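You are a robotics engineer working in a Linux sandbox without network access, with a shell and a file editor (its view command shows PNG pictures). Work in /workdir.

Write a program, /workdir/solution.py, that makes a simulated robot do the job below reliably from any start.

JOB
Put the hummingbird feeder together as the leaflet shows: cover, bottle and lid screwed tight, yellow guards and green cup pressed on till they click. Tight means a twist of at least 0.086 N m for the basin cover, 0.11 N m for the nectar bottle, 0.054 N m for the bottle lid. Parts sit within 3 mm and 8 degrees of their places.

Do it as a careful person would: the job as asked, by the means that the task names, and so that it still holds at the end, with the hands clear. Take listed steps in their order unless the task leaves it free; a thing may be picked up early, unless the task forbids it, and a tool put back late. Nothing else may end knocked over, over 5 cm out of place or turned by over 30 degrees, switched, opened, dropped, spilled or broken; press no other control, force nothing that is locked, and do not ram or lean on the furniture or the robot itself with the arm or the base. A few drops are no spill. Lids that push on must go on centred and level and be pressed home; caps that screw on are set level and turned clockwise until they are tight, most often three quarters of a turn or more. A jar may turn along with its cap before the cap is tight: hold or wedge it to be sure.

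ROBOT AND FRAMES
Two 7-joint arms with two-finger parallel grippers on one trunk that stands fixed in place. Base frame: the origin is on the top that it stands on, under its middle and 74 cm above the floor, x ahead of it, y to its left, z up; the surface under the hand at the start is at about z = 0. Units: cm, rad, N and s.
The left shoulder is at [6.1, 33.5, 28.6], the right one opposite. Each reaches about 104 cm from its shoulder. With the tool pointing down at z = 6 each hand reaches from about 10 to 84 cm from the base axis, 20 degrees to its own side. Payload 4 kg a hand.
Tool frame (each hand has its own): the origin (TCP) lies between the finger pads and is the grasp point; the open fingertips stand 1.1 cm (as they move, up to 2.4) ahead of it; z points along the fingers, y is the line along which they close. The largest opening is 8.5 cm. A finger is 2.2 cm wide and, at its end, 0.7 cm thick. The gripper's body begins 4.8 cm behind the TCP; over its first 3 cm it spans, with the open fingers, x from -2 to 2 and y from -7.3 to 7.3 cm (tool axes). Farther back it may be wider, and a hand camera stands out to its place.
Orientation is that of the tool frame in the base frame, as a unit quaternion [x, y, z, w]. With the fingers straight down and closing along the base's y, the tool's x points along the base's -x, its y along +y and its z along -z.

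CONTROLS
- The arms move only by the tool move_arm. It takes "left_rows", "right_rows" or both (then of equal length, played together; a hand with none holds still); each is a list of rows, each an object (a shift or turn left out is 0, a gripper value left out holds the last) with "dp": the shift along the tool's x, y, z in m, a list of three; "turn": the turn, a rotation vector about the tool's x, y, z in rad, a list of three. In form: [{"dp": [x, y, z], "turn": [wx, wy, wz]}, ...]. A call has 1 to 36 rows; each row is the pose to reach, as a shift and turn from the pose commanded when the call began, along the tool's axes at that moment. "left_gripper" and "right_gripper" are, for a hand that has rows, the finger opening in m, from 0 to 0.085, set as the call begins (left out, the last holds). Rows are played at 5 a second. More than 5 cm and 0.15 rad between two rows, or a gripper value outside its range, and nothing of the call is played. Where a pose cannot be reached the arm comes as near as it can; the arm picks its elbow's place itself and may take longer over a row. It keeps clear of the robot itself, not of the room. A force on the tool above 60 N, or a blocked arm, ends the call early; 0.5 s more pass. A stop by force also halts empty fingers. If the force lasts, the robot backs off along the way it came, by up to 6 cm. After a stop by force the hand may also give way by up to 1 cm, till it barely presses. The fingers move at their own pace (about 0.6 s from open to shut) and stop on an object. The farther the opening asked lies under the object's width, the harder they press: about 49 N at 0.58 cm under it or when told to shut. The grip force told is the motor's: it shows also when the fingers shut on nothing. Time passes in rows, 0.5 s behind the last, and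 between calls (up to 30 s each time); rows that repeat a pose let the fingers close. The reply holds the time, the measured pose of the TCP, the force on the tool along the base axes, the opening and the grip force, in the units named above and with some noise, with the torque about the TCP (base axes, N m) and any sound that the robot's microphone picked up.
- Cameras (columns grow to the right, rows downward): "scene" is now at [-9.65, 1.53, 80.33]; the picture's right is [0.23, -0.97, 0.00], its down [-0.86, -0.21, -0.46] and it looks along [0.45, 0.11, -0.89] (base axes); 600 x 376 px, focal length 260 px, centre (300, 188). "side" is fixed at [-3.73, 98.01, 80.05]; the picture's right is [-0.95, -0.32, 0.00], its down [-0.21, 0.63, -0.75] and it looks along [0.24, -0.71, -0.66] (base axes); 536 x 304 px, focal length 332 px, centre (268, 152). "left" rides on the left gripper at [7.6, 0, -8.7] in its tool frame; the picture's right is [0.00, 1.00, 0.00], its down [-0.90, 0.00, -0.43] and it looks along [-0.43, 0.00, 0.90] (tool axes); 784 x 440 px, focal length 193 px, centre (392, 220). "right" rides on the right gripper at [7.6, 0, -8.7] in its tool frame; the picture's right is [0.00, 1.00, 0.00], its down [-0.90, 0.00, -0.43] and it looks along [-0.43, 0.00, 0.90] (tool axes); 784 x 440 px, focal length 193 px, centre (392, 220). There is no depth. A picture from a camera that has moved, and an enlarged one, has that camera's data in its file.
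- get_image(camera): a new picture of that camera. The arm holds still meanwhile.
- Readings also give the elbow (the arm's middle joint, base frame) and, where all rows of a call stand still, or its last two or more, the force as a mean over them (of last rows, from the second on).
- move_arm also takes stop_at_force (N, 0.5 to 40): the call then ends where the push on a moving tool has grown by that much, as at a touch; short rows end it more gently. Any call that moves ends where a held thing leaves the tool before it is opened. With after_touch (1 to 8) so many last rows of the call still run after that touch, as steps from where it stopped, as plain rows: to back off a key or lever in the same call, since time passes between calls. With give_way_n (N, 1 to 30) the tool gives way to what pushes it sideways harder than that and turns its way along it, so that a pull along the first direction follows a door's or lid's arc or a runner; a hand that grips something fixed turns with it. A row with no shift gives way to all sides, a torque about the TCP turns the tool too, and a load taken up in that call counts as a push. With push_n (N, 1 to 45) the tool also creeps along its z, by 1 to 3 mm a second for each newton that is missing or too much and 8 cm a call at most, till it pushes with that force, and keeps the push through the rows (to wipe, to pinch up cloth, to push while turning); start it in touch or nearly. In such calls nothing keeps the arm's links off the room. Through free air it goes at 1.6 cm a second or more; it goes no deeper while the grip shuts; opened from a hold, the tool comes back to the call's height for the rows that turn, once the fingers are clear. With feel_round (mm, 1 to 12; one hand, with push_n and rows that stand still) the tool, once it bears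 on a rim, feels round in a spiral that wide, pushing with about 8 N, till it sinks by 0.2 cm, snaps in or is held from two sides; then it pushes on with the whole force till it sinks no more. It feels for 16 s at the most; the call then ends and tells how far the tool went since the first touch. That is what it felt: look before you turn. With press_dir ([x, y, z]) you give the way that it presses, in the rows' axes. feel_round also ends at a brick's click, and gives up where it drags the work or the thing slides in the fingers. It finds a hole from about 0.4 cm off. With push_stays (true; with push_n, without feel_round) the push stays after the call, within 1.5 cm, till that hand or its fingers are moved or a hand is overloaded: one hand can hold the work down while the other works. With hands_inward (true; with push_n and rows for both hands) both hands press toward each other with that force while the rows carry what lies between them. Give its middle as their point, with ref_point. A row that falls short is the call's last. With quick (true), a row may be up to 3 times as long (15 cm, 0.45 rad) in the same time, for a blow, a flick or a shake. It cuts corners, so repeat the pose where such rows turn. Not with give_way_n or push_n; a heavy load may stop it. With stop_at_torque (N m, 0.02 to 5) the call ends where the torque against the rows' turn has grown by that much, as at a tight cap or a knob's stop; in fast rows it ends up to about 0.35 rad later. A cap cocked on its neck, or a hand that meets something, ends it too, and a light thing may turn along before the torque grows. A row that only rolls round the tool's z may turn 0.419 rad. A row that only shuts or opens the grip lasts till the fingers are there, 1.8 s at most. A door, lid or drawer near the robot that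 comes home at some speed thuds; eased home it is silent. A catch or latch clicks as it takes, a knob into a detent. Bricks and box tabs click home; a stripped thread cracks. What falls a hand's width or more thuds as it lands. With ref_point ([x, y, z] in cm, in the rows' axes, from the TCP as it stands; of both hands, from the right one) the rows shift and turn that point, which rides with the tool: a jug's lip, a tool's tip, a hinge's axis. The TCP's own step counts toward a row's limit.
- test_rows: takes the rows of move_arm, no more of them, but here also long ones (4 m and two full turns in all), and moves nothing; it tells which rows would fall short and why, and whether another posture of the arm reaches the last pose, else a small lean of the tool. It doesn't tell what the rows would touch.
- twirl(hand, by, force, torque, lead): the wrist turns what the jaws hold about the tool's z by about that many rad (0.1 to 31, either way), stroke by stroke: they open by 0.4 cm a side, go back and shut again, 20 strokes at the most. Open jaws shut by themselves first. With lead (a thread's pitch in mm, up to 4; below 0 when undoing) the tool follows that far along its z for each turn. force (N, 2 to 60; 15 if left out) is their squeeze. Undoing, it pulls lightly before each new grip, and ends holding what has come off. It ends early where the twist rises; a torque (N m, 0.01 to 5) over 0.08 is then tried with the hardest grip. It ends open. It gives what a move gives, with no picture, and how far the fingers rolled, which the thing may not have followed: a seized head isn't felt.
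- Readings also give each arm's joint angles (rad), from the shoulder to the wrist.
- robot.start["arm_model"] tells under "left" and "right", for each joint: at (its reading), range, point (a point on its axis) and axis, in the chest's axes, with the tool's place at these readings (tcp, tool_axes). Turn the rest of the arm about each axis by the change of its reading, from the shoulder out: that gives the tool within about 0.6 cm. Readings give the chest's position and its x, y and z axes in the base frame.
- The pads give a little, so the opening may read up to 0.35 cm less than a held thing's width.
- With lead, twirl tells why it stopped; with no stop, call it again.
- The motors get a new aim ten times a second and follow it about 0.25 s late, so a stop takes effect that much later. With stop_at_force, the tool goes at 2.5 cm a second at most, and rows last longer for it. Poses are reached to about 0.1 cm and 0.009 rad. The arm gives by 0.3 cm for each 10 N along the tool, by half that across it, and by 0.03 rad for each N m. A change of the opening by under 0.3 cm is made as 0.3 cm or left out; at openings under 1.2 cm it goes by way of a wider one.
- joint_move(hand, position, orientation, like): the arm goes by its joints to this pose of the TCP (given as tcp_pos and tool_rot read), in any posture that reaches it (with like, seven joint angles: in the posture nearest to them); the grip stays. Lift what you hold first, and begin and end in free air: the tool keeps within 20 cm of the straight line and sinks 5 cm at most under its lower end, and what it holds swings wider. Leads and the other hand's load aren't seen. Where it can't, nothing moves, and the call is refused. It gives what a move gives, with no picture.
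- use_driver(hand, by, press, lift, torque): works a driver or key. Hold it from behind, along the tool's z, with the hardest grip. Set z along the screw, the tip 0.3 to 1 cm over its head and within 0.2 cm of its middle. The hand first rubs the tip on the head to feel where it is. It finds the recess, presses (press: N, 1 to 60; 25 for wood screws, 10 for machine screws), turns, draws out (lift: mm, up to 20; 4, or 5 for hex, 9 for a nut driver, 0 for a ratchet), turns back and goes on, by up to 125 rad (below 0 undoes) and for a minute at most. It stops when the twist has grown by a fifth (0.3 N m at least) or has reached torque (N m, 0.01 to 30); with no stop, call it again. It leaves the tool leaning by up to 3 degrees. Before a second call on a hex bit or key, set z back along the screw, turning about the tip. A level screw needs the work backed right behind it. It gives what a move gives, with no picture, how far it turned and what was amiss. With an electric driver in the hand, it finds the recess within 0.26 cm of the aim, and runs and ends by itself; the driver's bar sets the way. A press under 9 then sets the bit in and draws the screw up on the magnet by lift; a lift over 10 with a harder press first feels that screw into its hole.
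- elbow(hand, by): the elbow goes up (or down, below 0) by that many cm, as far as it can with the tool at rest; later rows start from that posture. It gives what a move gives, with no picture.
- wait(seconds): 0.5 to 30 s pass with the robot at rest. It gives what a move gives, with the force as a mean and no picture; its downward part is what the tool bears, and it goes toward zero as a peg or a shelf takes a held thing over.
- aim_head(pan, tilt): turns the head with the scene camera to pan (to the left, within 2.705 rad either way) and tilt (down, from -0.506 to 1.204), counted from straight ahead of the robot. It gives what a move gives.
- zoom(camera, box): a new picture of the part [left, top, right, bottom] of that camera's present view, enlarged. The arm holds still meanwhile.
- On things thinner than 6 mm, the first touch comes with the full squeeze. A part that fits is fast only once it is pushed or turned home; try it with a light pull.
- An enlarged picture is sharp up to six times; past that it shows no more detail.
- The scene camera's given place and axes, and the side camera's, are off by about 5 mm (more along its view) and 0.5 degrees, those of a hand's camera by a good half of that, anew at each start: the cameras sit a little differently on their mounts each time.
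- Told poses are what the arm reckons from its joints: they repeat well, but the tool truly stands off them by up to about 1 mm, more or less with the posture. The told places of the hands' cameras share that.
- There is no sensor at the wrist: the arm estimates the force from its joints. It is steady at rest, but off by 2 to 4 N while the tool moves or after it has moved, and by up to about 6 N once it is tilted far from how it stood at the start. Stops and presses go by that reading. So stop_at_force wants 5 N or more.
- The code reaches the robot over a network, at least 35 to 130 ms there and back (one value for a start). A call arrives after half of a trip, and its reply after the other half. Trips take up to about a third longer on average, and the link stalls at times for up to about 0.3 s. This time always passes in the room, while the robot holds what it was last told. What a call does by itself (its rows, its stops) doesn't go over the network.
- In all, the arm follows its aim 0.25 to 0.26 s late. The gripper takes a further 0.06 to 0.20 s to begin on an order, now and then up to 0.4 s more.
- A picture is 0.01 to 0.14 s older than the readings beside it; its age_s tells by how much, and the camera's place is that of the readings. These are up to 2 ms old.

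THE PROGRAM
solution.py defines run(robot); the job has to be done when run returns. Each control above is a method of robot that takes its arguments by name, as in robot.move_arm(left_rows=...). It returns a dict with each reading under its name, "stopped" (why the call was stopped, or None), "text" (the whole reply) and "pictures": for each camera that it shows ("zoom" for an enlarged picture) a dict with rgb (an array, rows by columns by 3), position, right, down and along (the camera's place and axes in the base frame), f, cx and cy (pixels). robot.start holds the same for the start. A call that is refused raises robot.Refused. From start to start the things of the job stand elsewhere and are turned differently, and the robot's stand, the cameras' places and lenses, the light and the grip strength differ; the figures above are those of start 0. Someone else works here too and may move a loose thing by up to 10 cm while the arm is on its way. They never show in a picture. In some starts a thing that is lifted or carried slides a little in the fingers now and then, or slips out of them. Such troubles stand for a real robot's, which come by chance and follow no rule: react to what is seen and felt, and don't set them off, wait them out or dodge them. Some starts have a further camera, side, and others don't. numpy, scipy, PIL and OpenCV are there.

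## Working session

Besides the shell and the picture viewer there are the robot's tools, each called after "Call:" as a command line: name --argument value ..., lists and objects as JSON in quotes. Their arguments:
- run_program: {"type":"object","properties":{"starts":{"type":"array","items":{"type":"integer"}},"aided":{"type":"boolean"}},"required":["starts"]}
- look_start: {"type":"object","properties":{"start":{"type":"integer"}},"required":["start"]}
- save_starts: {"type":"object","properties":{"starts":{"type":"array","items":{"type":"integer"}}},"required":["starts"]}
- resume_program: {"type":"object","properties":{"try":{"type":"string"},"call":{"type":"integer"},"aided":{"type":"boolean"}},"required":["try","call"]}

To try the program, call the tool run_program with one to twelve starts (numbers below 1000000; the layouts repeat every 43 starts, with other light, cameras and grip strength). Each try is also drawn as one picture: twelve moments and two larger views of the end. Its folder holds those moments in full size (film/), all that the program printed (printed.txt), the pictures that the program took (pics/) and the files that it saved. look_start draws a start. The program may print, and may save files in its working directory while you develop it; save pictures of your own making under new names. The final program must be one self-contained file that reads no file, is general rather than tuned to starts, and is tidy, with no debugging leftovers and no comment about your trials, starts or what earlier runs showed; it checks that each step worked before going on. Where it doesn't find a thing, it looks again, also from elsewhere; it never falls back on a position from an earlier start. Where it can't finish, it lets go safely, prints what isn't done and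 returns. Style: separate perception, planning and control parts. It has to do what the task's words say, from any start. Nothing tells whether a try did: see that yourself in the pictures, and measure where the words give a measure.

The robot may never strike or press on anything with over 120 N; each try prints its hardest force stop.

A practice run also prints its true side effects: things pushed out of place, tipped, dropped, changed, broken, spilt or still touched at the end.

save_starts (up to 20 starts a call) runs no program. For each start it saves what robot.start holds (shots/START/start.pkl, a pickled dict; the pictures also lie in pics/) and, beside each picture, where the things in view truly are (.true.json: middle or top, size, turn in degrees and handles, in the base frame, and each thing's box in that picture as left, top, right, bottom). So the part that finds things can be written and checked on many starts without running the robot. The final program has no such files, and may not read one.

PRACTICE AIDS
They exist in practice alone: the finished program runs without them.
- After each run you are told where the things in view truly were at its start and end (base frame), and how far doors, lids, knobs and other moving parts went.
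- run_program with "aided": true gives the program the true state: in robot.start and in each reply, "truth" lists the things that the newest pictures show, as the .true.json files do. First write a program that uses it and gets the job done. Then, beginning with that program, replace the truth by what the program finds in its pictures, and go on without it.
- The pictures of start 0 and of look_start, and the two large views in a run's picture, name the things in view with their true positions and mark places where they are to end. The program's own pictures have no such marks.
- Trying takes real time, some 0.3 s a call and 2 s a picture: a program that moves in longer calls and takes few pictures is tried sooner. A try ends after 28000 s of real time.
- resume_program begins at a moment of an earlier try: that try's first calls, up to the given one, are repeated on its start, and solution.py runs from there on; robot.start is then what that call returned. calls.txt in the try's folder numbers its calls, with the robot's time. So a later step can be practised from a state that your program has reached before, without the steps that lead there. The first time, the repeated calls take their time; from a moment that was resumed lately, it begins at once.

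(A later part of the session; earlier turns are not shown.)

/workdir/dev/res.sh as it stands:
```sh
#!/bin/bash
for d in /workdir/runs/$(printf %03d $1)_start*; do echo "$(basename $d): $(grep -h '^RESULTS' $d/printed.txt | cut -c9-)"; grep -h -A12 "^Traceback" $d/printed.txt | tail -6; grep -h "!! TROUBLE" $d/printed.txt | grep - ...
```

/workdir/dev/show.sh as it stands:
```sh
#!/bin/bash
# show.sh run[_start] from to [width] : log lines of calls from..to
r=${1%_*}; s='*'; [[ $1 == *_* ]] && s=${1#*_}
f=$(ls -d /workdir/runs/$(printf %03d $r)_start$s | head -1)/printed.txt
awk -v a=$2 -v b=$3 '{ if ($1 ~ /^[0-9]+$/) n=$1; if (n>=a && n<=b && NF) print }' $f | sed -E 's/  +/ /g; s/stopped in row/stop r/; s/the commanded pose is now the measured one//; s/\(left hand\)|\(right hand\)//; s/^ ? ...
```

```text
                                                                                                                                                                                                                                                                                                                                                                                                                                                                                                                                                                                                                                                                                                                                                                                                                                                                                                                                                                                                                                                                                                                                                                                                                                                                                                                                                                                                                                                                                                                                                                                                                                          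                                                                                                                                                                                                                                                                                                                                                                                                                                                                                                                                                                                                                                              
END calls 465 t 788.5 mounted 15

start 119: the program ran to its end; ended at 1779 s after 1821 calls; force stops 0; side effects: none; picture: runs/069_start119/film.png
truly, at the start (base frame, cm): feeder basin middle [17.7, 16.5, 1.7], turned 141.0 degrees; perch ring middle [37.8, 49.3, 0.5], turned -101.0 degrees; port flower middle [18.3, 30.3, 0.4], turned -111.0 degrees; port flower middle [16.6, -6.5, 0.4], turned -40.0 degrees; port flower middle [37.2, -22.1, 0.4], turned 103.0 degrees; port flower middle [14.8, 2.5, 0.4], turned -27.0 degrees; seal ring middle [45.9, 4.1, 1.5], turned -68.0 degrees; basin cover middle [16.3, 57.2, 1.5], turned -18.0 degrees; bee guard middle [22.0, 3.0, 0.7], turned 39.0 degrees; bee guard middle [45.0, -18.2, 0.7], turned 146.0 degrees; bee guard middle [27.7, 0.5, 0.7], turned -28.0 degrees; bee guard middle [24.6, -17.2, 0.7], turned 41.0 degrees; nectar bottle middle [24.7, -27.8, 2.6], turned -97.0 degrees; bottle lid middle [32.0, 25.2, 1.2], turned -5.0 degrees; ant moat middle [48.3, -6.5, 2.4], turned 165.0 degrees; drying block middle [45.9, 4.1, 0.7], turned -68.0 degrees
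truly, at the end (base frame, cm): perch ring middle [32.8, 12.2, 2.1], turned 119.0 degrees; port flower middle [35.1, 8.6, 4.2], turned -101.0 degrees; port flower middle [29.1, 9.8, 4.2], turned 136.0 degrees; port flower middle [30.3, 15.9, 4.2], turned -75.0 degrees; basin cover middle [32.7, 12.2, 4.0], turned -147.0 degrees; bee guard middle [30.3, 15.9, 5.3], turned -46.0 degrees; bee guard middle [35.1, 8.5, 5.3], turned -57.0 degrees; bee guard middle [29.1, 9.8, 5.3], turned -71.0 degrees; nectar bottle middle [32.7, 12.2, 10.4], turned 149.0 degrees; bottle lid middle [32.7, 12.2, 17.0], turned 4.0 degrees; ant moat middle [32.8, 12.2, 20.6], turned -54.0 degrees
 23.9]  
1820 1774.6    !! TROUBLE track_down the ant moat is not where it was
Not done: ant moat; the ant moat is not where it was.
1820 1774.6  > empty_hand
1821 1779.0    . r J  [32.67, -7.98, 76.08] F [0.4, 0.3, -1.4] Tz -0.01 w 6.37 g 0.2 q3,7 -0.098 -0.007 
                                                                                                                                                                                                                                                                                                                                                                                                                                                                                                                                                                                                                                                                                                                                                                                                                                                                                                                                                                                                                                                                                                                                                                                                                                                                                                                                                                                                                                                                                                           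                                                                                                                                                                                                                                                                                                                                                                                                                                                                                                                                                                                                                                                                                                                                                                             
END calls 1821 t 1779.0 mounted 14

start 121: the program ran to its end; ended at 895 s after 501 calls; force stops 0; side effects: none; picture: runs/069_start121/film.png
truly, at the start (base frame, cm): feeder basin middle [28.3, 18.2, 1.7], turned -92.0 degrees; perch ring middle [21.9, 39.8, 0.5], turned -95.0 degrees; port flower middle [43.6, 15.4, 0.4], turned -106.0 degrees; port flower middle [11.8, 14.6, 0.4], turned -59.0 degrees; port flower middle [21.9, -10.4, 0.4], turned -150.0 degrees; port flower middle [20.8, 1.6, 0.4], turned -77.0 degrees; seal ring middle [34.5, -2.3, 1.5], turned -77.0 degrees; basin cover middle [27.5, 64.8, 1.5], turned 105.0 degrees; bee guard middle [32.7, 8.4, 0.7], turned 169.0 degrees; bee guard middle [29.8, 27.7, 0.7], turned -18.0 degrees; bee guard middle [50.5, 8.1, 0.7], turned -145.0 degrees; nectar bottle middle [24.8, -19.0, 2.6], turned -167.0 degrees; bottle lid middle [12.2, -7.0, 1.2], turned -152.0 degrees; ant moat middle [40.5, -24.0, 2.4], turned -19.0 degrees;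 leaflet middle [49.2, 49.9, 13.3], turned -90.0 degrees; drying block middle [34.5, -2.3, 0.7], turned -77.0 degrees
truly, at the end (base frame, cm): feeder basin middle [50.4, -6.6, 1.7], turned -4.0 degrees; perch ring middle [50.4, -6.6, 2.1], turned 91.0 degrees; port flower middle [54.4, -8.3, 4.2], turned 157.0 degrees; port flower middle [48.7, -10.6, 4.2], turned -129.0 degrees; port flower middle [52.1, -2.6, 4.2], turned -173.0 degrees; port flower middle [46.3, -5.0, 4.2], turned -113.0 degrees; seal ring middle [50.3, -6.7, 4.0], turned -159.0 degrees; basin cover middle [50.4, -6.6, 4.0], turned -23.0 degrees; bee guard middle [46.3, -4.9, 5.3], turned 13.0 degrees; bee guard middle [54.4, -8.3, 5.3], turned 125.0 degrees; bee guard middle [48.7, -10.7, 5.3], turned 144.0 degrees; bee guard middle [52.1, -2.6, 5.3], turned -51.0 degrees; nectar bottle middle [50.4, -6.6, 10.4], turned -164.0 degrees; bottle lid middle [50.4, -6.6, 17.0], turned -84.0 degrees; ant moat middle [50.4, -6.6, 20.5], turned 145.0 degrees
17 -1.309 
 500  890.0   < track_feeder True cover [50.55 -6.73] z2.58 y44 t0.0 s0.45 TRUE [50.4, -6.6] y-23.0 t0 z[2.6, 5.5] best 0.84 
 500  890.0  > empty_hand
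 501  894.8    . r J  [32.76, -7.9, 76.12] F [-0.8, 0.4, 1.0] Tz -0.16 w 6.4 g 0.0 q3,7 -0.108 -0.005 
                                                                                                                                                                                                                                                                                                                                                                                                                                                                                                                                                                                                                                                                                                                                                                                                                                                                                                                                                                                                                                                                                                                                                                                                                                                                                                                                                                                                                                                                                                                                                                                                                                                                                                                                                                                                                                                                                                                                                                                                                                                                                                                                                                                                                                                                                        
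END calls 501 t 894.8 mounted 15

start 122: the program ran to its end; ended at 1032 s after 530 calls; force stops 0; side effects: none; picture: runs/069_start122/film.png
truly, at the start (base frame, cm): feeder basin middle [26.2, 24.1, 1.7], turned 178.0 degrees; perch ring middle [28.0, 43.1, 0.5], turned -106.0 degrees; port flower middle [10.3, 21.0, 0.4], turned 73.0 degrees; port flower middle [24.6, -31.3, 0.4], turned 41.0 degrees; port flower middle [25.2, -24.1, 0.4], turned -132.0 degrees; seal ring middle [42.3, 12.2, 1.5], turned -54.0 degrees; basin cover middle [24.7, 68.4, 1.5], turned 64.0 degrees; bee guard middle [30.3, -3.4, 0.7], turned -135.0 degrees; bee guard middle [41.6, 0.4, 0.7], turned 142.0 degrees; bee guard middle [44.2, -3.1, 0.7], turned -82.0 degrees; nectar bottle middle [40.1, -22.2, 2.6], turned -58.0 degrees; bottle lid middle [32.7, 7.0, 1.2], turned 89.0 degrees; ant moat middle [24.6, -13.1, 2.4], turned -176.0 degrees; leaflet middle [51.7, 40.9, 13.3], turned -90.0 degrees; drying block middle [42.3, 12.2, 0.7], turned -54.0 degrees
truly, at the end (base frame, cm): feeder basin middle [26.5, 25.4, 1.7], turned 62.0 degrees; perch ring middle [26.4, 25.3, 2.1], turned 170.0 degrees; port flower middle [25.5, 29.6, 4.2], turned 26.0 degrees; port flower middle [27.4, 21.1, 4.2], turned 144.0 degrees; port flower middle [22.1, 24.4, 4.2], turned -7.0 degrees; port flower middle [30.7, 26.3, 4.2], turned 90.0 degrees; seal ring middle [26.5, 25.3, 4.0], turned -122.0 degrees; basin cover middle [26.5, 25.4, 4.0], turned -167.0 degrees; bee guard middle [25.5, 29.6, 5.3], turned 123.0 degrees; bee guard middle [27.4, 21.1, 5.3], turned 111.0 degrees; bee guard middle [30.8, 26.3, 5.3], turned 129.0 degrees; nectar bottle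 middle [26.5, 25.4, 10.4], turned -162.0 degrees; bottle lid middle [26.5, 25.4, 17.0], turned -142.0 degrees; ant moat middle [26.5, 25.4, 20.5], turned 90.0 degrees
-1.482 
 529 1026.1   < track_feeder True cover [26.77 25.44] z2.58 y165 t0.0 s0.90 TRUE [26.5, 25.4] y-167.0 t0 z[2.6, 5.5] best 0.76 
 529 1026.1  > empty_hand
 530 1031.4    . r J  [32.75, -7.89, 76.08] F [-1.0, 1.0, 0.9] Tz -0.33 w 6.4 g 0.1 q3,7 -0.03 -0.005 
                                                                                                                                                                                                                                                                                                                                                                                                                                                                                                                                                                                                                                                                                                                                                                                                                                                                                                                                                                                                                                                                                                                                                                                                                                                                                                                                                                                                                                                                                                                                                                                                                                                                                                                                                                                                                                                                                                                                                                                                                                               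                                                                                                                                                                                                                                         
END calls 530 t 1031.4 mounted 15

start 125: the program ran to its end; ended at 842 s after 464 calls; force stops 0; side effects: none; picture: runs/069_start125/film.png
truly, at the start (base frame, cm): feeder basin middle [33.2, 18.3, 1.7], turned -90.0 degrees; perch ring middle [24.9, 36.5, 0.5], turned -98.0 degrees; port flower middle [23.4, 0.7, 0.4], turned -16.0 degrees; port flower middle [12.2, -2.0, 0.4], turned -93.0 degrees; port flower middle [27.0, -10.8, 0.4], turned -83.0 degrees; port flower middle [34.4, 0.7, 0.4], turned 172.0 degrees; seal ring middle [42.4, 5.1, 1.5], turned -76.0 degrees; basin cover middle [34.5, 66.7, 1.5], turned -63.0 degrees; bee guard middle [51.2, 0.2, 0.7], turned 34.0 degrees; bee guard middle [33.5, 7.5, 0.7], turned -106.0 degrees; bee guard middle [34.5, -8.2, 0.7], turned 138.0 degrees; nectar bottle middle [36.6, -27.7, 2.6], turned 54.0 degrees; bottle lid middle [50.1, 16.1, 1.2], turned 50.0 degrees; ant moat middle [57.7, -5.9, 2.4], turned -161.0 degrees; leaflet middle [59.7, 46.9, 13.3], turned -99.0 degrees; drying block middle [42.4, 5.1, 0.7], turned -76.0 degrees
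truly, at the end (base frame, cm): feeder basin middle [34.6, 19.7, 1.7], turned 126.0 degrees; perch ring middle [34.5, 19.7, 2.1], turned 143.0 degrees; port flower middle [35.6, 15.4, 4.2], turned -120.0 degrees; port flower middle [33.7, 23.9, 4.2], turned -120.0 degrees; port flower middle [30.4, 18.7, 4.2], turned 116.0 degrees; port flower middle [38.9, 20.7, 4.2], turned 116.0 degrees; seal ring middle [34.6, 19.7, 4.0], turned -122.0 degrees; basin cover middle [34.6, 19.7, 4.0], turned -77.0 degrees; bee guard middle [33.6, 24.0, 5.3], turned -158.0 degrees; bee guard middle [38.9, 20.7, 5.3], turned -166.0 degrees; bee guard middle [35.6, 15.4, 5.3], turned -137.0 degrees; nectar bottle middle [34.6, 19.7, 10.4], turned -110.0 degrees; bottle lid middle [34.6, 19.7, 17.0], turned 111.0 degrees; ant moat middle [34.6, 19.7, 20.5], turned -72.0 degrees
12 -0.421 
 463  837.4   < track_feeder True cover [34.51 19.62] z2.58 y69 t0.0 s0.90 TRUE [34.6, 19.7] y-77.0 t0 z[2.6, 5.5] best 0.79 
 463  837.4  > empty_hand
 464  842.3    . l J  [42.65, 32.87, 76.1] F [-1.1, -2.2, -3.2] Tz 0.32 w 6.44 g 0.1 q3,7 0.045 0.003 
                                                                                                                                                                                                                                                                                                                                                                                                                                                                                                                                                                                                                                                                                                                                                                                                                                                                                                                                                                                                                                                                                                                                                                                                                                                                                                           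                                                                                                                                                                                                                                                                                                                                                                                                                                                                                                                                                                                                                                                                                                                                                                                                                                                                                                                                                                             
END calls 464 t 842.3 mounted 15

start 127: the program ran to its end; ended at 832 s after 484 calls; force stops 0; side effects: none; picture: runs/069_start127/film.png
truly, at the start (base frame, cm): feeder basin middle [60.2, -8.0, 1.7], turned 143.0 degrees; perch ring middle [70.5, 21.0, 0.5], turned 168.0 degrees; port flower middle [29.6, 15.7, 0.4], turned 57.0 degrees; port flower middle [61.1, 5.5, 0.4], turned -128.0 degrees; port flower middle [31.1, -4.0, 0.4], turned -83.0 degrees; port flower middle [32.3, 8.3, 0.4], turned -3.0 degrees; seal ring middle [40.4, -15.5, 1.5], turned -178.0 degrees; basin cover middle [91.4, -5.4, 1.5], turned 87.0 degrees; bee guard middle [38.2, -24.6, 0.7], turned -63.0 degrees; bee guard middle [36.8, -5.0, 0.7], turned -58.0 degrees; bee guard middle [40.5, -2.7, 0.7], turned 133.0 degrees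; bee guard middle [17.9, -0.7, 0.7], turned -123.0 degrees; nectar bottle middle [18.2, -10.1, 2.6], turned 115.0 degrees; bottle lid middle [53.2, 11.5, 1.2], turned -80.0 degrees; ant moat middle [5.9, -9.9, 2.4], turned 119.0 degrees; drying block middle [40.4, -15.5, 0.7], turned -178.0 degrees
truly, at the end (base frame, cm): feeder basin middle [54.8, -6.2, 1.7], turned -72.0 degrees; perch ring middle [54.7, -6.1, 2.1], turned 56.0 degrees; port flower middle [52.8, -10.1, 4.2], turned 44.0 degrees; port flower middle [58.6, -8.2, 4.2], turned 154.0 degrees; port flower middle [56.8, -2.3, 4.2], turned -14.0 degrees; port flower middle [50.9, -4.2, 4.2], turned 15.0 degrees; seal ring middle [54.8, -6.2, 4.0], turned 108.0 degrees; basin cover middle [54.8, -6.2, 4.0], turned 63.0 degrees; bee guard middle [56.8, -2.3, 5.3], turned -177.0 degrees; bee guard middle [50.8, -4.2, 5.3], turned 96.0 degrees; bee guard middle [52.7, -10.1, 5.3], turned 16.0 degrees; bee guard middle [58.7, -8.2, 5.3], turned -42.0 degrees; nectar bottle middle [54.8, -6.2, 10.4], turned -88.0 degrees; bottle lid middle [54.8, -6.2, 17.0], turned 3.0 degrees; ant moat middle [54.8, -6.2, 20.5], turned 105.0 degrees
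 -0.005 1.934 
 483  825.9   < track_feeder True cover [54.74 -6.29] z2.58 y41 t0.0 s1.80 TRUE [54.8, -6.2] y63.0 t0 z[2.6, 5.5] best 0.89 
 483  825.9  > empty_hand
 484  832.4    . l J  [42.7, 32.86, 76.08] F [2.7, -1.6, 0.0] Tz 0.22 w 6.4 g 0.1 q3,7 0.134 0.009 
                                                                                                                                                                                                                                                                                                                                                                                                                                                                                                                                                                                                                                                                                                                                                                                                                                                                                                                                                                                                                                                                                                                                                                                                                                                                                                                                                                                                                                                                                                                                                                                                                                                                                                                                                                                                                                                                                                                                                                                                                                                                                                                                                                                                                      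                                                                  
END calls 484 t 832.4 mounted 15

start 128: the program ran to its end; ended at 899 s after 540 calls; force stops 0; side effects: none; picture: runs/069_start128/film.png
truly, at the start (base frame, cm): feeder basin middle [49.8, 2.8, 1.7], turned 180.0 degrees; perch ring middle [71.6, 3.6, 0.5], turned -102.0 degrees; port flower middle [51.8, -15.6, 0.4], turned -37.0 degrees; port flower middle [21.8, 5.8, 0.4], turned -26.0 degrees; port flower middle [25.2, -8.2, 0.4], turned 15.0 degrees; port flower middle [12.6, -25.6, 0.4], turned 115.0 degrees; seal ring middle [37.0, -3.9, 1.5], turned 147.0 degrees; basin cover middle [92.1, 7.6, 1.5], turned -178.0 degrees; bee guard middle [50.0, -9.2, 0.7], turned -16.0 degrees; bee guard middle [33.4, -28.5, 0.7], turned 15.0 degrees; bee guard middle [11.6, 11.9, 0.7], turned 27.0 degrees; bee guard middle [19.6, -15.4, 0.7], turned 8.0 degrees; nectar bottle middle [19.3, 18.8, 2.6], turned 89.0 degrees; bottle lid middle [37.5, 22.0, 1.2], turned -25.0 degrees; ant moat middle [16.4, -5.5, 2.4], turned -148.0 degrees; drying block middle [37.0, -3.9, 0.7], turned 147.0 degrees
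truly, at the end (base frame, cm): feeder basin middle [50.8, 2.9, 1.7], turned 89.0 degrees; perch ring middle [50.8, 2.8, 2.1], turned -152.0 degrees; port flower middle [51.6, 7.2, 4.2], turned -100.0 degrees; port flower middle [46.5, 3.6, 4.2], turned -87.0 degrees; port flower middle [55.1, 2.1, 4.2], turned -113.0 degrees; port flower middle [50.1, -1.4, 4.2], turned 125.0 degrees; seal ring middle [50.8, 2.9, 4.0], turned 124.0 degrees; basin cover middle [50.8, 2.9, 4.0], turned 170.0 degrees; bee guard middle [46.5, 3.7, 5.3], turned -99.0 degrees; bee guard middle [55.1, 2.1, 5.3], turned -159.0 degrees; bee guard middle [50.0, -1.5, 5.3], turned 12.0 degrees; nectar bottle middle [50.8, 2.9, 10.4], turned -122.0 degrees; bottle lid middle [50.8, 2.9, 17.0], turned 0.0 degrees; ant moat middle [50.8, 2.9, 20.5], turned 157.0 degrees
052 1.222 
 539  895.0   < track_feeder True cover [50.82  2.69] z2.58 y-39 t0.0 s1.80 TRUE [50.8, 2.9] y170.0 t0 z[2.6, 5.5] best 0.89 
 539  895.0  > empty_hand
 540  899.4    . l J  [42.66, 32.94, 76.09] F [0.0, 0.8, -1.2] Tz -0.12 w 6.36 g 0.1 q3,7 0.063 0.003 
                                                                                                                                                                                                                                                                                                                                                                                                                                                                                                                                                                                                                                                                                                                                                                                                                                                                                                                                                                                                                                                                                                                                                                                                                                                                                                                             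                                                                                                                                                                                                                                                                                                                                                                                                                                                                                                                                                                                                                                                                                                                                                                                                                                                                                                                                                           
END calls 540 t 899.4 mounted 15

start 129: the program ran to its end; ended at 888 s after 505 calls; force stops 0; side effects: none; picture: runs/069_start129/film.png
truly, at the start (base frame, cm): feeder basin middle [32.6, 19.2, 1.7], turned -111.0 degrees; perch ring middle [36.8, 41.0, 0.5], turned 106.0 degrees; port flower middle [51.0, -4.2, 0.4], turned 167.0 degrees; port flower middle [26.0, -25.6, 0.4], turned -123.0 degrees; port flower middle [52.5, -13.0, 0.4], turned -135.0 degrees; port flower middle [27.4, 2.6, 0.4], turned 2.0 degrees; seal ring middle [43.2, 3.5, 1.5], turned -79.0 degrees; basin cover middle [30.6, 60.6, 1.5], turned 168.0 degrees; bee guard middle [36.5, 8.0, 0.7], turned 98.0 degrees; bee guard middle [22.5, 6.1, 0.7], turned -76.0 degrees; bee guard middle [27.3, 7.9, 0.7], turned 96.0 degrees; nectar bottle middle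 [46.4, -31.1, 2.6], turned 13.0 degrees; bottle lid middle [39.9, -7.5, 1.2], turned -120.0 degrees; ant moat middle [24.1, -17.0, 2.4], turned 40.0 degrees; leaflet middle [61.6, 25.0, 13.3], turned -94.0 degrees; drying block middle [43.2, 3.5, 0.7], turned -79.0 degrees
truly, at the end (base frame, cm): feeder basin middle [33.7, 19.7, 1.7], turned 135.0 degrees; perch ring middle [33.7, 19.7, 2.1], turned -6.0 degrees; port flower middle [30.9, 16.4, 4.2], turned 110.0 degrees; port flower middle [36.5, 23.1, 4.2], turned 153.0 degrees; port flower middle [30.4, 22.6, 4.2], turned 97.0 degrees; port flower middle [37.0, 16.9, 4.2], turned -143.0 degrees; seal ring middle [33.7, 19.7, 4.0], turned -84.0 degrees; basin cover middle [33.7, 19.7, 4.0], turned -131.0 degrees; bee guard middle [36.5, 23.1, 5.3], turned 139.0 degrees; bee guard middle [30.3, 22.6, 5.3], turned 111.0 degrees; bee guard middle [37.0, 16.9, 5.3], turned 13.0 degrees; nectar bottle middle [33.7, 19.7, 10.4], turned -117.0 degrees; bottle lid middle [33.7, 19.7, 17.0], turned 23.0 degrees; ant moat middle [33.7, 19.7, 20.5], turned 103.0 degrees
1 -0.948 
 504  883.4   < track_feeder True cover [33.73 19.75] z2.58 y25 t0.0 s1.28 TRUE [33.7, 19.7] y-131.0 t0 z[2.6, 5.5] best 0.87 
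 504  883.4  > empty_hand
 505  888.3    . l J  [42.69, 32.92, 76.07] F [1.4, -1.5, -0.3] Tz 0.1 w 6.39 g 0.1 q3,7 0.021 -0.002 
                                                                                                                                                                                                                                                                                                                                                                                                                                                                                                                                                                                                                                                                                                                                                                                                                                                                                                                                                                                                                                                                                                                                                                                                                                                                                                                                                                                                                                                                                                                                                                                                                                                                                                                                                                                                                                                                                                                                                                                                                                                                                                                                                                                                                                                                                        
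END calls 505 t 888.3 mounted 15

start 130: the program ran to its end; ended at 993 s after 530 calls; force stops 0; side effects: none; picture: runs/069_start130/film.png
truly, at the start (base frame, cm): feeder basin middle [18.5, 26.9, 1.7], turned -90.0 degrees; perch ring middle [30.0, 46.5, 0.5], turned 177.0 degrees; port flower middle [15.8, -11.4, 0.4], turned 163.0 degrees; port flower middle [34.7, 31.3, 0.4], turned 170.0 degrees; port flower middle [29.4, 20.1, 0.4], turned -73.0 degrees; port flower middle [35.6, 20.8, 0.4], turned -107.0 degrees; seal ring middle [43.1, 15.9, 1.5], turned -85.0 degrees; basin cover middle [20.5, 72.0, 1.5], turned 7.0 degrees; bee guard middle [17.0, 15.7, 0.7], turned -97.0 degrees; bee guard middle [34.7, -24.5, 0.7], turned -31.0 degrees; bee guard middle [34.1, 15.0, 0.7], turned 42.0 degrees; bee guard middle [35.5, -15.6, 0.7], turned 68.0 degrees; nectar bottle middle [25.9, -15.4, 2.6], turned 157.0 degrees; bottle lid middle [31.4, 0.6, 1.2], turned -135.0 degrees; ant moat middle [52.3, -3.9, 2.4], turned -120.0 degrees; leaflet middle [55.2, 50.6, 13.3], turned -98.0 degrees
truly, at the end (base frame, cm): feeder basin middle [49.3, -20.2, 1.7], turned -98.0 degrees; perch ring middle [49.2, -20.1, 2.1], turned -37.0 degrees; port flower middle [44.9, -19.6, 4.2], turned 112.0 degrees; port flower middle [53.6, -20.8, 4.2], turned -8.0 degrees; port flower middle [49.9, -15.9, 4.2], turned 40.0 degrees; port flower middle [48.6, -24.5, 4.2], turned 143.0 degrees; seal ring middle [49.2, -20.1, 4.0], turned -144.0 degrees; basin cover middle [49.3, -20.2, 4.0], turned -98.0 degrees; bee guard middle [53.6, -20.8, 5.3], turned -43.0 degrees; bee guard middle [44.9, -19.6, 5.3], turned -38.0 degrees; bee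 guard middle [49.9, -15.8, 5.3], turned 15.0 degrees; nectar bottle middle [49.3, -20.2, 10.4], turned -132.0 degrees; bottle lid middle [49.3, -20.2, 17.0], turned -112.0 degrees; ant moat middle [49.3, -20.2, 20.5], turned 162.0 degrees
.756 
 529  988.8   < track_feeder True cover [ 49.17 -20.31] z2.58 y55 t0.0 s0.90 TRUE [49.3, -20.2] y-98.0 t0 z[2.6, 5.5] best 0.73 
 529  988.8  > empty_hand
 530  992.8    . r J  [32.76, -7.92, 76.09] F [-1.7, 0.4, -1.7] Tz -0.12 w 6.4 g 0.0 q3,7 -0.148 -0.005 
                                                                                                                                                                                                                                                                                                                                                                                                                                                                                                                                                                                                                                                                                                                                                                                                                                                                                                                                                                                                                                                                                                                                                                                                                                                                                                                                                                                                                                                                                                                                                                                                                                                                                                                                                                                                                                                                                                                                                                      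                                                                                                                                                                                                                                                                                                                  
END calls 530 t 992.8 mounted 15

start 131: the program ran to its end; ended at 803 s after 467 calls; force stops 0; side effects: none; picture: runs/069_start131/film.png
truly, at the start (base frame, cm): feeder basin middle [29.6, 20.5, 1.7], turned 66.0 degrees; perch ring middle [29.7, 42.0, 0.5], turned -18.0 degrees; port flower middle [8.3, -8.2, 0.4], turned -25.0 degrees; port flower middle [17.7, 20.8, 0.4], turned 53.0 degrees; port flower middle [24.1, -10.5, 0.4], turned 26.0 degrees; port flower middle [50.6, -9.5, 0.4], turned 40.0 degrees; seal ring middle [39.2, 5.7, 1.5], turned -104.0 degrees; basin cover middle [31.8, 64.1, 1.5], turned 177.0 degrees; bee guard middle [34.2, -7.7, 0.7], turned -93.0 degrees; bee guard middle [46.2, -14.5, 0.7], turned 165.0 degrees; bee guard middle [18.3, -18.4, 0.7], turned -24.0 degrees; bee guard middle [46.5, -19.3, 0.7], turned -48.0 degrees; nectar bottle middle [23.5, 4.3, 2.6], turned 175.0 degrees; bottle lid middle [46.2, 18.5, 1.2], turned 170.0 degrees; ant moat middle [48.8, -1.0, 2.4], turned -26.0 degrees; drying block middle [39.2, 5.7, 0.7], turned -104.0 degrees
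truly, at the end (base frame, cm): feeder basin middle [34.3, -23.3, 1.7], turned -87.0 degrees; perch ring middle [34.3, -23.3, 2.1], turned -35.0 degrees; port flower middle [29.9, -23.5, 4.2], turned -14.0 degrees; port flower middle [34.5, -27.6, 4.2], turned 76.0 degrees; port flower middle [38.7, -23.0, 4.2], turned 1.0 degrees; port flower middle [34.1, -18.9, 4.2], turned 15.0 degrees; seal ring middle [34.4, -23.3, 4.0], turned 139.0 degrees; basin cover middle [34.3, -23.3, 4.0], turned 93.0 degrees; bee guard middle [29.9, -23.5, 5.3], turned 50.0 degrees; bee guard middle [34.1, -18.9, 5.3], turned -98.0 degrees; nectar bottle middle [34.3, -23.3, 10.4], turned -14.0 degrees; bottle lid middle [34.3, -23.3, 17.0], turned -166.0 degrees; ant moat middle [34.3, -23.3, 20.5], turned -55.0 degrees
.032 
 466  795.7   < track_feeder True cover [ 33.99 -23.3 ] z2.58 y-22 t0.0 s1.35 TRUE [34.3, -23.3] y93.0 t0 z[2.6, 5.5] best 0.90 
 466  795.7  > empty_hand
 467  802.5    . r J  [32.73, -7.87, 76.04] F [1.6, -0.4, -0.7] Tz 0.16 w 6.44 g 0.1 q3,7 -0.216 -0.012 
                                                                                                                                                                                                                                                                                                                                                                                                                                                                                                                                                                                                                                                                                                                                                                                                                                                                                                                                                                                                                                                                                                                                                                                                                                                                                                                                                                    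                                                                                                                                                                                                                                                                                                                                                                                                                                                                                                                                                                                                                                                                                                                                                                                                                                                                                                                    
END calls 467 t 802.5 mounted 15
```

```bash
cd /workdir; dev/res.sh 69 330; grep -n "> inspect moat" runs/069_start119/printed.txt | head -3
```

```text
069_start107: 
181 the fingers missed the port flower|356 the seal ring doesn't sit in its place|
069_start115: 

069_start118: 

069_start119: 
60 the perch ring slipped out of the fingers|358 what the left hand held slipped out of it|503 the ant moat is not where it was|
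069_start121: 
42 the fingers missed the feeder basin|85 what the left hand held slipped out of it|
069_start122: 

069_start125: 
42 the fingers missed the feeder basin|
069_start127: 
45 the fingers missed the feeder basin|
069_start128: 
62 the fingers missed the basin cover|364 what the right hand held slipped out of it|474 the ant moat is not where it was|
069_start129: 
66 what the left hand held slipped out of it|350 the seal ring doesn't sit in its place|463 what the left hand held slipped out of it|
069_start130: 
106 what the right hand held slipped out of it|477 something is in the way of the ant moat|489 what the right hand held slipped out of it|
069_start131: 
319 the seal ring doesn't sit in its place|
775: 474  834.2   > inspect moat [32.82 12.21] z17.20 y120 t0.0 s0.78 TRUE [32.8, 12.2] y-54.0 t0 z[17.3, 23.9]
```

```bash
cd /workdir && ls && wc -l src/*.py && dev/show.sh 69_119 465 510 200
```

```text
__pycache__
dev
pics
runs
shots
solution.py
src
start0
view
    95 src/10_geometry.py
   294 src/20_parts.py
   452 src/30_vision.py
   281 src/35_scene.py
    97 src/40_kin.py
   574 src/45_planner.py
   235 src/50_control.py
   329 src/55_handler.py
   286 src/60_job.py
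  2643 total
465 . l 6r {gripper: 0.0407} [50.24,-8.1,4.3] F [-0.8,-0.1,1.5] Tz -0.07 w 4.92 g 39.9 
466 . l 5r [50.17,-8.09,10.11] F [-0.7,-0.5,-0.8] Tz 0.0 w 4.92 g 40.1 
466 > line_up
467 . l J [23.84,11.63,23.99] F [-1.0,-0.6,0.8] Tz 0.01 w 4.92 g 40.0 
467 > sight_feeder
468 < track_feeder True cover [33.02 12.06] z2.58 y-81 t0.0 s0.45 TRUE [32.7,12.2] y-147.0 t0 z[2.6,5.5] best 0.81 
468 < track_top True lid [32.88 12.25] z15.80 y8 t0.0 s1.80 TRUE [32.7,12.2] y4.0 t0 z[15.8,18.2] best 0.87 
468 < fit_held moat [23.76 11.78] z19.74 y120 t0.7 s0.72 TRUE [23.8,11.7] y-55.0 t0 z[19.7,26.3] in tool [-0.15 -0.05 4.25] was [ 0.01 -0.03 4.3 ] rot [ 0.14 -0.04 -0. ] 
468 < fit_held moat [23.78 11.72] z19.83 y120 t0.7 s0.72 TRUE [23.8,11.7] y-55.0 t0 z[19.7,26.3] in tool [-0.08 -0.03 4.16] was [ 0.01 -0.03 4.3 ] rot [ 0.03 0.29 -0. ] 
468 < line_up P([32.91 12.1 4.25] y-60) 
468 > insert P([32.91 12.1 4.25] y-60)
469 . l 4r [32.95,12.2,23.99] F [-1.7,-1.5,1.2] Tz 0.0 w 4.92 g 40.3 
470 . l 2r [32.9,12.1,22.78] F [0.3,-0.9,2.2] Tz 0.04 w 4.92 g 40.5 
471 . l 7r {saf: 6} [32.94,12.06,22.35] F [-0.3,-1.1,1.2] Tz -0.08 w 4.92 g 40.0 stop r 6 : the force on the tool changed by as much as was asked; the commanded pose now lies on the rows line,as far a
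472 . l 4r {saf: 6} [32.85,12.08,21.58] F [0.9,-0.7,2.3] Tz -0.05 w 4.92 g 40.3 
473 . l 2r {gripper: 0.0637} [32.86,12.07,21.58] F [0.6,-0.9,0.3] Tz 0.0 w 6.37 g 0.0 
474 . l 4r [32.83,12.13,26.1] F [-1.2,0.7,-1.0] Tz -0.02 w 6.37 g 0.0 
474 > inspect moat [32.82 12.21] z17.20 y120 t0.0 s0.78 TRUE [32.8,12.2] y-54.0 t0 z[17.3,23.9]
475 < track_feeder True cover [33.03 12.06] z2.58 y-81 t0.0 s0.45 TRUE [32.7,12.2] y-147.0 t0 z[2.6,5.5] best 0.72 
475 < fit_seated moat [32.76 12.34] z17.20 y120 t0.0 s0.72 TRUE [32.8,12.2] y-54.0 t0 z[17.3,23.9] 
475 > track_down moat [32.76 12.34] z17.20 y120 t0.0 s0.78 TRUE [32.8,12.2] y-54.0 t0 z[17.3,23.9]
475 > find_feeder
476 . l J [29.98,17.31,28.21] F [-1.0,-2.1,-0.2] Tz 0.1 w 6.37 g 0.1 
477 < track_feeder True cover [33.03 12.12] z2.58 y-81 t0.0 s0.45 TRUE [32.7,12.2] y-147.0 t0 z[2.6,5.5] best 0.63 
478 . l J [41.03,22.91,21.98] F [-0.9,-2.3,-0.8] Tz -0.06 w 6.37 g 0.1 
480 . l J [41.09,22.88,29.03] F [-1.5,0.0,-1.7] Tz -0.03 w 6.37 g 0.1 
481 . l J [19.48,10.49,29.03] F [1.2,-1.5,-0.3] Tz 0.02 w 6.37 g 0.0 
482 . l J [19.54,10.45,21.93] F [-1.9,-0.9,1.2] Tz 0.04 w 6.37 g 0.0 
483 < likely_spots [[22.9,7.9,5.5],[41.6,18.7,5.5],[40.9,2.5,0.3]] 
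484 . l J [27.87,16.51,20.91] F [-1.9,-1.2,0.4] Tz -0.02 w 6.37 g 0.1 
485 . l J [27.9,16.51,17.87] F [-0.9,-0.3,0.1] Tz -0.11 w 6.37 g 0.1 
487 . l J [27.88,16.49,20.87] F [0.2,-2.5,-1.3] Tz -0.04 w 6.37 g 0.1 
488 . l J [13.02,7.94,17.89] F [0.7,-1.3,-0.2] Tz -0.02 w 6.37 g 0.0 
489 < examine moat [24.34 7.47] z2.15 y158 t90.7 s0.06 TRUE [32.8,12.2] y-54.0 t0 z[17.3,23.9] 
490 . l J [12.94,7.97,30.88] F [-0.7,-1.7,-0.8] Tz 0.07 w 6.37 g 0.0 
491 . l J [46.59,27.34,30.89] F [-1.4,-2.8,0.7] Tz 0.02 w 6.37 g 0.0 
492 . l J [46.54,27.34,17.85] F [-0.9,-0.3,1.8] Tz -0.02 w 6.37 g 0.0 
494 . l J [31.69,18.74,20.94] F [1.3,-1.3,0.8] Tz -0.1 w 6.37 g 0.0 
495 . l J [31.72,18.71,17.85] F [-0.7,-1.5,3.1] Tz -0.03 w 6.37 g 0.1 
496 < examine moat [41.12 20.26] z2.76 y-73 t102.6 s0.07 TRUE [32.8,12.2] y-54.0 t0 z[17.3,23.9] 
497 . l J [31.76,18.8,30.92] F [-0.6,-0.7,-0.5] Tz 0.07 w 6.37 g 0.0 
498 . l J [45.9,11.08,25.62] F [-0.4,-0.1,1.5] Tz 0.06 w 6.37 g 0.0 
499 . l J [45.82,11.15,12.62] F [1.0,-1.1,0.7] Tz 0.03 w 6.37 g 0.1 
501 . l J [30.98,2.48,19.75] F [-0.6,0.4,-0.3] Tz -0.08 w 6.37 g 0.1 
502 . l J [31.05,2.54,12.72] F [-2.0,-1.0,0.7] Tz -0.06 w 6.37 g 0.1 
503 < examine moat [40.44 3.87] z0.44 y-53 t96.6 s0.08 TRUE [32.8,12.2] y-54.0 t0 z[17.3,23.9] 
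503 !! TROUBLE track_down the ant moat is not where it was
503 > empty_hand
503 > mount ant moat
503 > search ant moat
504 . l J [42.65,32.85,76.06] F [0.8,-1.2,-0.3] Tz 0.06 w 6.37 g 0.0 
```

```bash
cd /workdir && cat src/60_job.py
```

```text
# ======================================================================================
# Control: putting the feeder together
# ======================================================================================

ATTEMPTS = 10
# With this push the basin holds on the table against well over the twist asked for.
SCREW_PUSH = {COVER: 15, BOTTLE: 15, LID: 12}
# The elbow swings out as the tool rolls, the more the faster it does, so a stroke is short and slow.
ROLL_SPAN, ROLL_PACE = {1: 3.6, -1: 0.7}, 0.2
TEST_STROKE = 0.65
PRESS_FORCES = (12, 18, 24, 30, 37, 45)


class Assembler(Handler):
    """Puts the parts onto the feeder and checks each."""

    def __init__(self, link):
        super().__init__(link)
        self.rolled, self.clicks = 0.0, 0

    @property
    def underside(self):
        return (self.arm.pose @ inverse(self.grasp))[2, 3]

    def at_height(self, tool, height):
        return shift(z=height - (tool @ inverse(self.grasp))[2, 3]) @ tool

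    def begin(self):
        for hand in HANDS:
            self.eyes.calibrate(hand)
        if self.overviews:
            self.scene.find_furniture(self.overviews)
        self.search()

    def choose_loose(self, kind):
        """The part of a kind to take next: one that has gone astray, else the nearest."""
        scene = self.scene
        if not scene.loose(kind):
            self.search(kind)
        if not scene.loose(kind) and scene.mounted:
            # It may lie on the feeder or, if it is low enough, anywhere under the perch ring.
            hidden = Thing(kind, standing(scene.site + heading(np.random.uniform(0, 2 * np.pi))))
            if kind.height < RING.seat:
                self.push_feeder(hidden)
            self.track_down(hidden)
        if not scene.loose(kind):
            raise Trouble(f"the {kind.name} is nowhere to be seen")
        return min(scene.loose(kind), key=lambda thing: (not thing.astray, norm(thing.place - self.arm.pose[:3, 3])))

    def place_basin(self):
        basin = self.choose_loose(BASIN)
        move = self.take(basin, lambda: self.planner.clear_basin(basin))
        if move:
            self.set_down(move.goal)
        else:
            self.visit(basin)
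        self.scene.mounted.append(basin)

    def line_up(self):
        """Brings the held part beside its seat, measures both in one picture, and returns the
        tool's pose with the part over the seat, at the table's level."""
        arm, scene = self.arm, self.scene
        thing = scene.held
        fitting = FITTINGS[thing.kind]
        for _ in range(4):
            tool = self.planner.delivery(arm.hand, thing, self.grasp, scene.seats(thing.kind), fitting, arm.opening)
            if tool is None:
                raise Trouble(f"the {thing.kind.name} can't be held over the feeder")
            seat = (tool @ inverse(self.grasp))[:3, 3]
            self.travel(fitting.lookout(tool))
            self.sight_feeder()
            now = min(scene.seats(thing.kind), key=lambda place: norm(place - seat))
            if norm(now - seat) < 2:
                return over_seat(now, self.grasp, yaw_of(tool))
        raise Trouble("the feeder doesn't stay in place")

    def sight_feeder(self):
        """Measures the feeder and the held part beside it."""
        scene, thing, tower = self.scene, self.scene.held, self.scene.tower
        view = self.look_at_feeder(9 if tower else 7, tower + [thing])
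        if not scene.track_feeder(view.without(tower + [thing], 0.01)):
            view = self.look_at_feeder(22, tower + [thing])
            if not scene.track_feeder(view.without([thing], 0.01)):
                self.empty_hand()
                self.find_feeder()
                raise Trouble("the feeder is not where it was")
        if tower and not scene.track_top(view.without([thing], 0.01)):
            raise Trouble(f"the top of the {tower[-1].kind.name} doesn't show")
        red = [t for t in scene.mounted if t.kind.colour == thing.kind.colour == "red"]
        if not self.check_grasp(view.without(red, 0.004)):
            raise Trouble(f"the {thing.kind.name} isn't where it was between the fingers")
        if tilt_of(self.grasp @ turn(x=np.pi)) > 0.06:
            raise Trouble(f"the {thing.kind.name} has tipped in the fingers")

    def insert(self, tool):
        """Lowers the held part until it has found its way onto the feeder, and tells whether it has."""
        arm, kind = self.arm, self.scene.held.kind
        fitting = FITTINGS[kind]
        arm.glide(self.at_height(tool, fitting.rim + LOOK_GAP))
        arm.settle(self.at_height(tool, fitting.rim + 0.35), inverse(self.grasp)[2, 3])
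        if kind is SEAL:
            self.slip_seal_on()
            return True
        arm.feel_to(self.at_height(arm.pose, fitting.landing), 0.2, 6)
        if self.underside > fitting.landing + 0.25:
            arm.stay(4, push_n=9, **({"feel_round": fitting.feel} if fitting.feel else {}))
            arm.ease_off()
        high = self.underside - fitting.landing
        if fitting.thread and 0.25 < high < 1.2:
            # A cap that feels no way down has found it already, and has slid in the fingers.
            self.grasp = shift(z=high) @ self.grasp
        elif high > 0.25 and self.underside > fitting.rim - 0.7 and self.link.clicks == self.clicks:
            arm.glide(self.at_height(tool, fitting.rim + LOOK_GAP), 0.6)
            return False
        return True

    def slip_seal_on(self):
        """Rests the squeezed seal on the neck and lets it spring round."""
        arm = self.arm
        arm.glide(self.at_height(arm.pose, FITTINGS[SEAL].rim - 0.15), 0.25)
        arm.carrying = False
        arm.play(np.outer(0.07 * np.arange(1, 5), np.eye(6)[2]), opening=3.45)
        self.slide_seal_down()

    def slide_seal_down(self):
        """Wiggles the seal down the neck, but only if that is inside it and keeps it round."""
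        if self.arm.opening > 3.7:
            self.arm.play([np.array([0.15 * np.sin(i * np.pi / 2), 0, 0.04 * i, 0, 0, 0]) for i in range(1, 9)])
            self.arm.feel_to(shift(z=-0.45) @ self.arm.pose, 0.2, 5)

    def level_seal(self, seal):
        """Takes a seal that hangs aslant on the neck by its sides, lays it level and slides it down."""
        tool, level = self.adopt(self.planner.levelling(seal))
        arm = self.arm
        arm.grip(SEAL_RELEASE)
        self.travel(shift(z=4) @ tool)
        self.confirm(seal)
        arm.glide(shift(z=1.5) @ tool)
        arm.feel_to(tool)
        arm.stay(5, opening=3.4)
        self.scene.held, self.grasp = seal, inverse(seal.pose) @ tool
        arm.glide(level, 0.2)
        self.slide_seal_down()

    def press_home(self):
        """Presses the part that was last put on with the fingertips, ever harder until it clicks."""
        arm, thing = self.arm, self.scene.mounted[-1]
        opening, height = FITTINGS[thing.kind].press
        if self.link.clicks > self.clicks:
            return
        touch = pointing_down(thing.place + (height + tip_reach(opening)) * UP, yaw_of(arm.pose))
        self.travel(shift(z=3.5) @ touch)
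        arm.grip(opening)
        arm.glide(shift(z=0.8) @ touch)
        if arm.feel_to(touch, 0.2, 6) < 0.5:
            for force in PRESS_FORCES:
                if self.link.clicks == self.clicks:
                    arm.stay(5, push_n=force)
            arm.ease_off()
        arm.feel_to(shift(z=3.5) @ touch, 0.5, 15)
        arm.grip(opening_for(thing.kind))
        self.scene.track_feeder(self.look_at_feeder().without(self.scene.tower))
        if self.link.clicks == self.clicks:
            raise Trouble(f"the {thing.kind.name} doesn't click")

    def roll_room(self, way):
        return min(self.arm.kinematics.roll_room(self.arm.joints, way), ROLL_SPAN[way] - way * self.rolled)

    def stroke(self, angle):
        """Screws the held part on by an angle, with a push that keeps the feeder on the table.
        Tells whether the twist stopped it."""
        arm, thing = self.arm, self.scene.held
        stopped = arm.roll(angle, ROLL_PACE, pause=2, push_n=SCREW_PUSH[thing.kind], stop_at_torque=0.8)
        arm.ease_off()
        self.rolled += angle
        thing.pose = arm.pose @ inverse(self.grasp)
        return stopped

    def reach_back(self, angle):
        """Takes the part anew, turned back far enough for a stroke of up to that angle."""
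        arm, thing = self.arm, self.scene.held
        arm.grip(opening_for(thing.kind))
        arm.glide(over_seat(thing.place, self.grasp @ shift(*inverse(self.grasp)[:2, 3]), yaw_of(arm.pose)))
        back = min(self.roll_room(-1), angle + 0.3 - self.roll_room(1))
        arm.roll(-back, ROLL_PACE)
        self.rolled -= back
        self.squeeze(thing.kind)
        self.grasp = inverse(thing.pose) @ arm.pose

    def ring_turn(self):
        return self.scene.track_ring(self.look_at_feeder(9.5).without([self.scene.held], 0.004))

    def screw_home(self):
        """Turns the held part until the whole feeder turns along against the table's friction."""
        kind = self.scene.held.kind
        left, self.rolled, self.arm.carrying = FITTINGS[kind].thread, 0.0, False
        home = self.underside - FITTINGS[kind].landing + kind.seat
        for _ in range(20):
            if self.roll_room(1) < np.clip(left, TEST_STROKE, 2):
                self.reach_back(max(left, 0) + 3 * TEST_STROKE)
            if left > 0.1:
                angle = min(left, self.roll_room(1))
                left = 0.0 if self.stroke(angle) else left - angle
                continue
            before, stopped, after = self.ring_turn(), self.stroke(TEST_STROKE), self.ring_turn()
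            if stopped or None not in (before, after) and after < -TEST_STROKE / 2:
                if self.underside > max(home, kind.seat) + 0.25:
                    raise Trouble(f"the {kind.name} has jammed in its thread")
                return
        raise Trouble(f"the {kind.name} doesn't get tight")

    def mount(self, kind):
        scene, fitting = self.scene, FITTINGS[kind]
        thing = self.choose_loose(kind)
        if kind is SEAL and norm((thing.middle - scene.site)[:2]) < 1.3:
            self.level_seal(thing)
        else:
            self.fetch(thing)
            self.clicks = self.link.clicks
            if not (self.insert(self.line_up()) or self.insert(self.line_up())):
                raise Trouble(f"the {kind.name} doesn't find its way onto the feeder")
        if fitting.thread:
            try:
                self.screw_home()
            except Trouble as trouble:
                raise Impasse(trouble) from trouble
        self.let_go(4.5)
        thing.pose = standing(thing.place, yaw_of(thing.pose), kind.seat)
        self.inspect(thing)

    def inspect(self, thing):
        """Checks that a part sits in its place on the feeder, and takes it in."""
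        scene, kind = self.scene, thing.kind
        view = self.look_at_feeder(9.5 if kind is RING else 7.5, [thing] * (kind is MOAT))
        if kind in (COVER, BOTTLE, LID):
            scene.add_to_feeder(thing)
            scene.track_feeder(view.without(scene.tower, 0.01))
            return
        scene.track_feeder(view.without([thing] * (kind is not RING) + scene.tower))
        found = scene.fit_seated(view, thing)
        thing.pose = found.pose
        if found.score < GOOD_SCORE or not scene.seated(thing):
            self.track_down(thing)
        if not scene.seated(thing):
            raise Trouble(f"the {kind.name} doesn't sit in its place")
        scene.add_to_feeder(thing)

    def persist(self, step, *arguments):
        """Tries a step again, with the hand emptied first, until it works."""
        for _ in range(ATTEMPTS):
            try:
                self.empty_hand()
                return step(*arguments)
            except Impasse:
                raise
            except Trouble as trouble:
                last = trouble
        raise last

    def withdraw(self):
        """Parks both arms with empty hands."""
        try:
            self.persist(self.park, *HANDS)
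        except Trouble:
            if self.scene.held:
                self.lower_load()
            self.park(*HANDS)


def run(robot):
    assembler = Assembler(Link(robot))
    try:
        assembler.persist(assembler.begin)
        assembler.persist(assembler.place_basin)
        for kind in FITTINGS:
            while len(assembler.scene.fitted(kind)) < kind.count:
                assembler.persist(assembler.mount, kind)
                if FITTINGS[kind].press:
                    assembler.persist(assembler.press_home)
    except Trouble as trouble:
        undone = [kind.name for kind in FITTINGS if len(assembler.scene.fitted(kind)) < kind.count]
        print(f"Not done: {', '.join(undone)}; {trouble}.")
    try:
        assembler.withdraw()
    except Trouble as trouble:
        print(f"The hands are not clear: {trouble}.")
```

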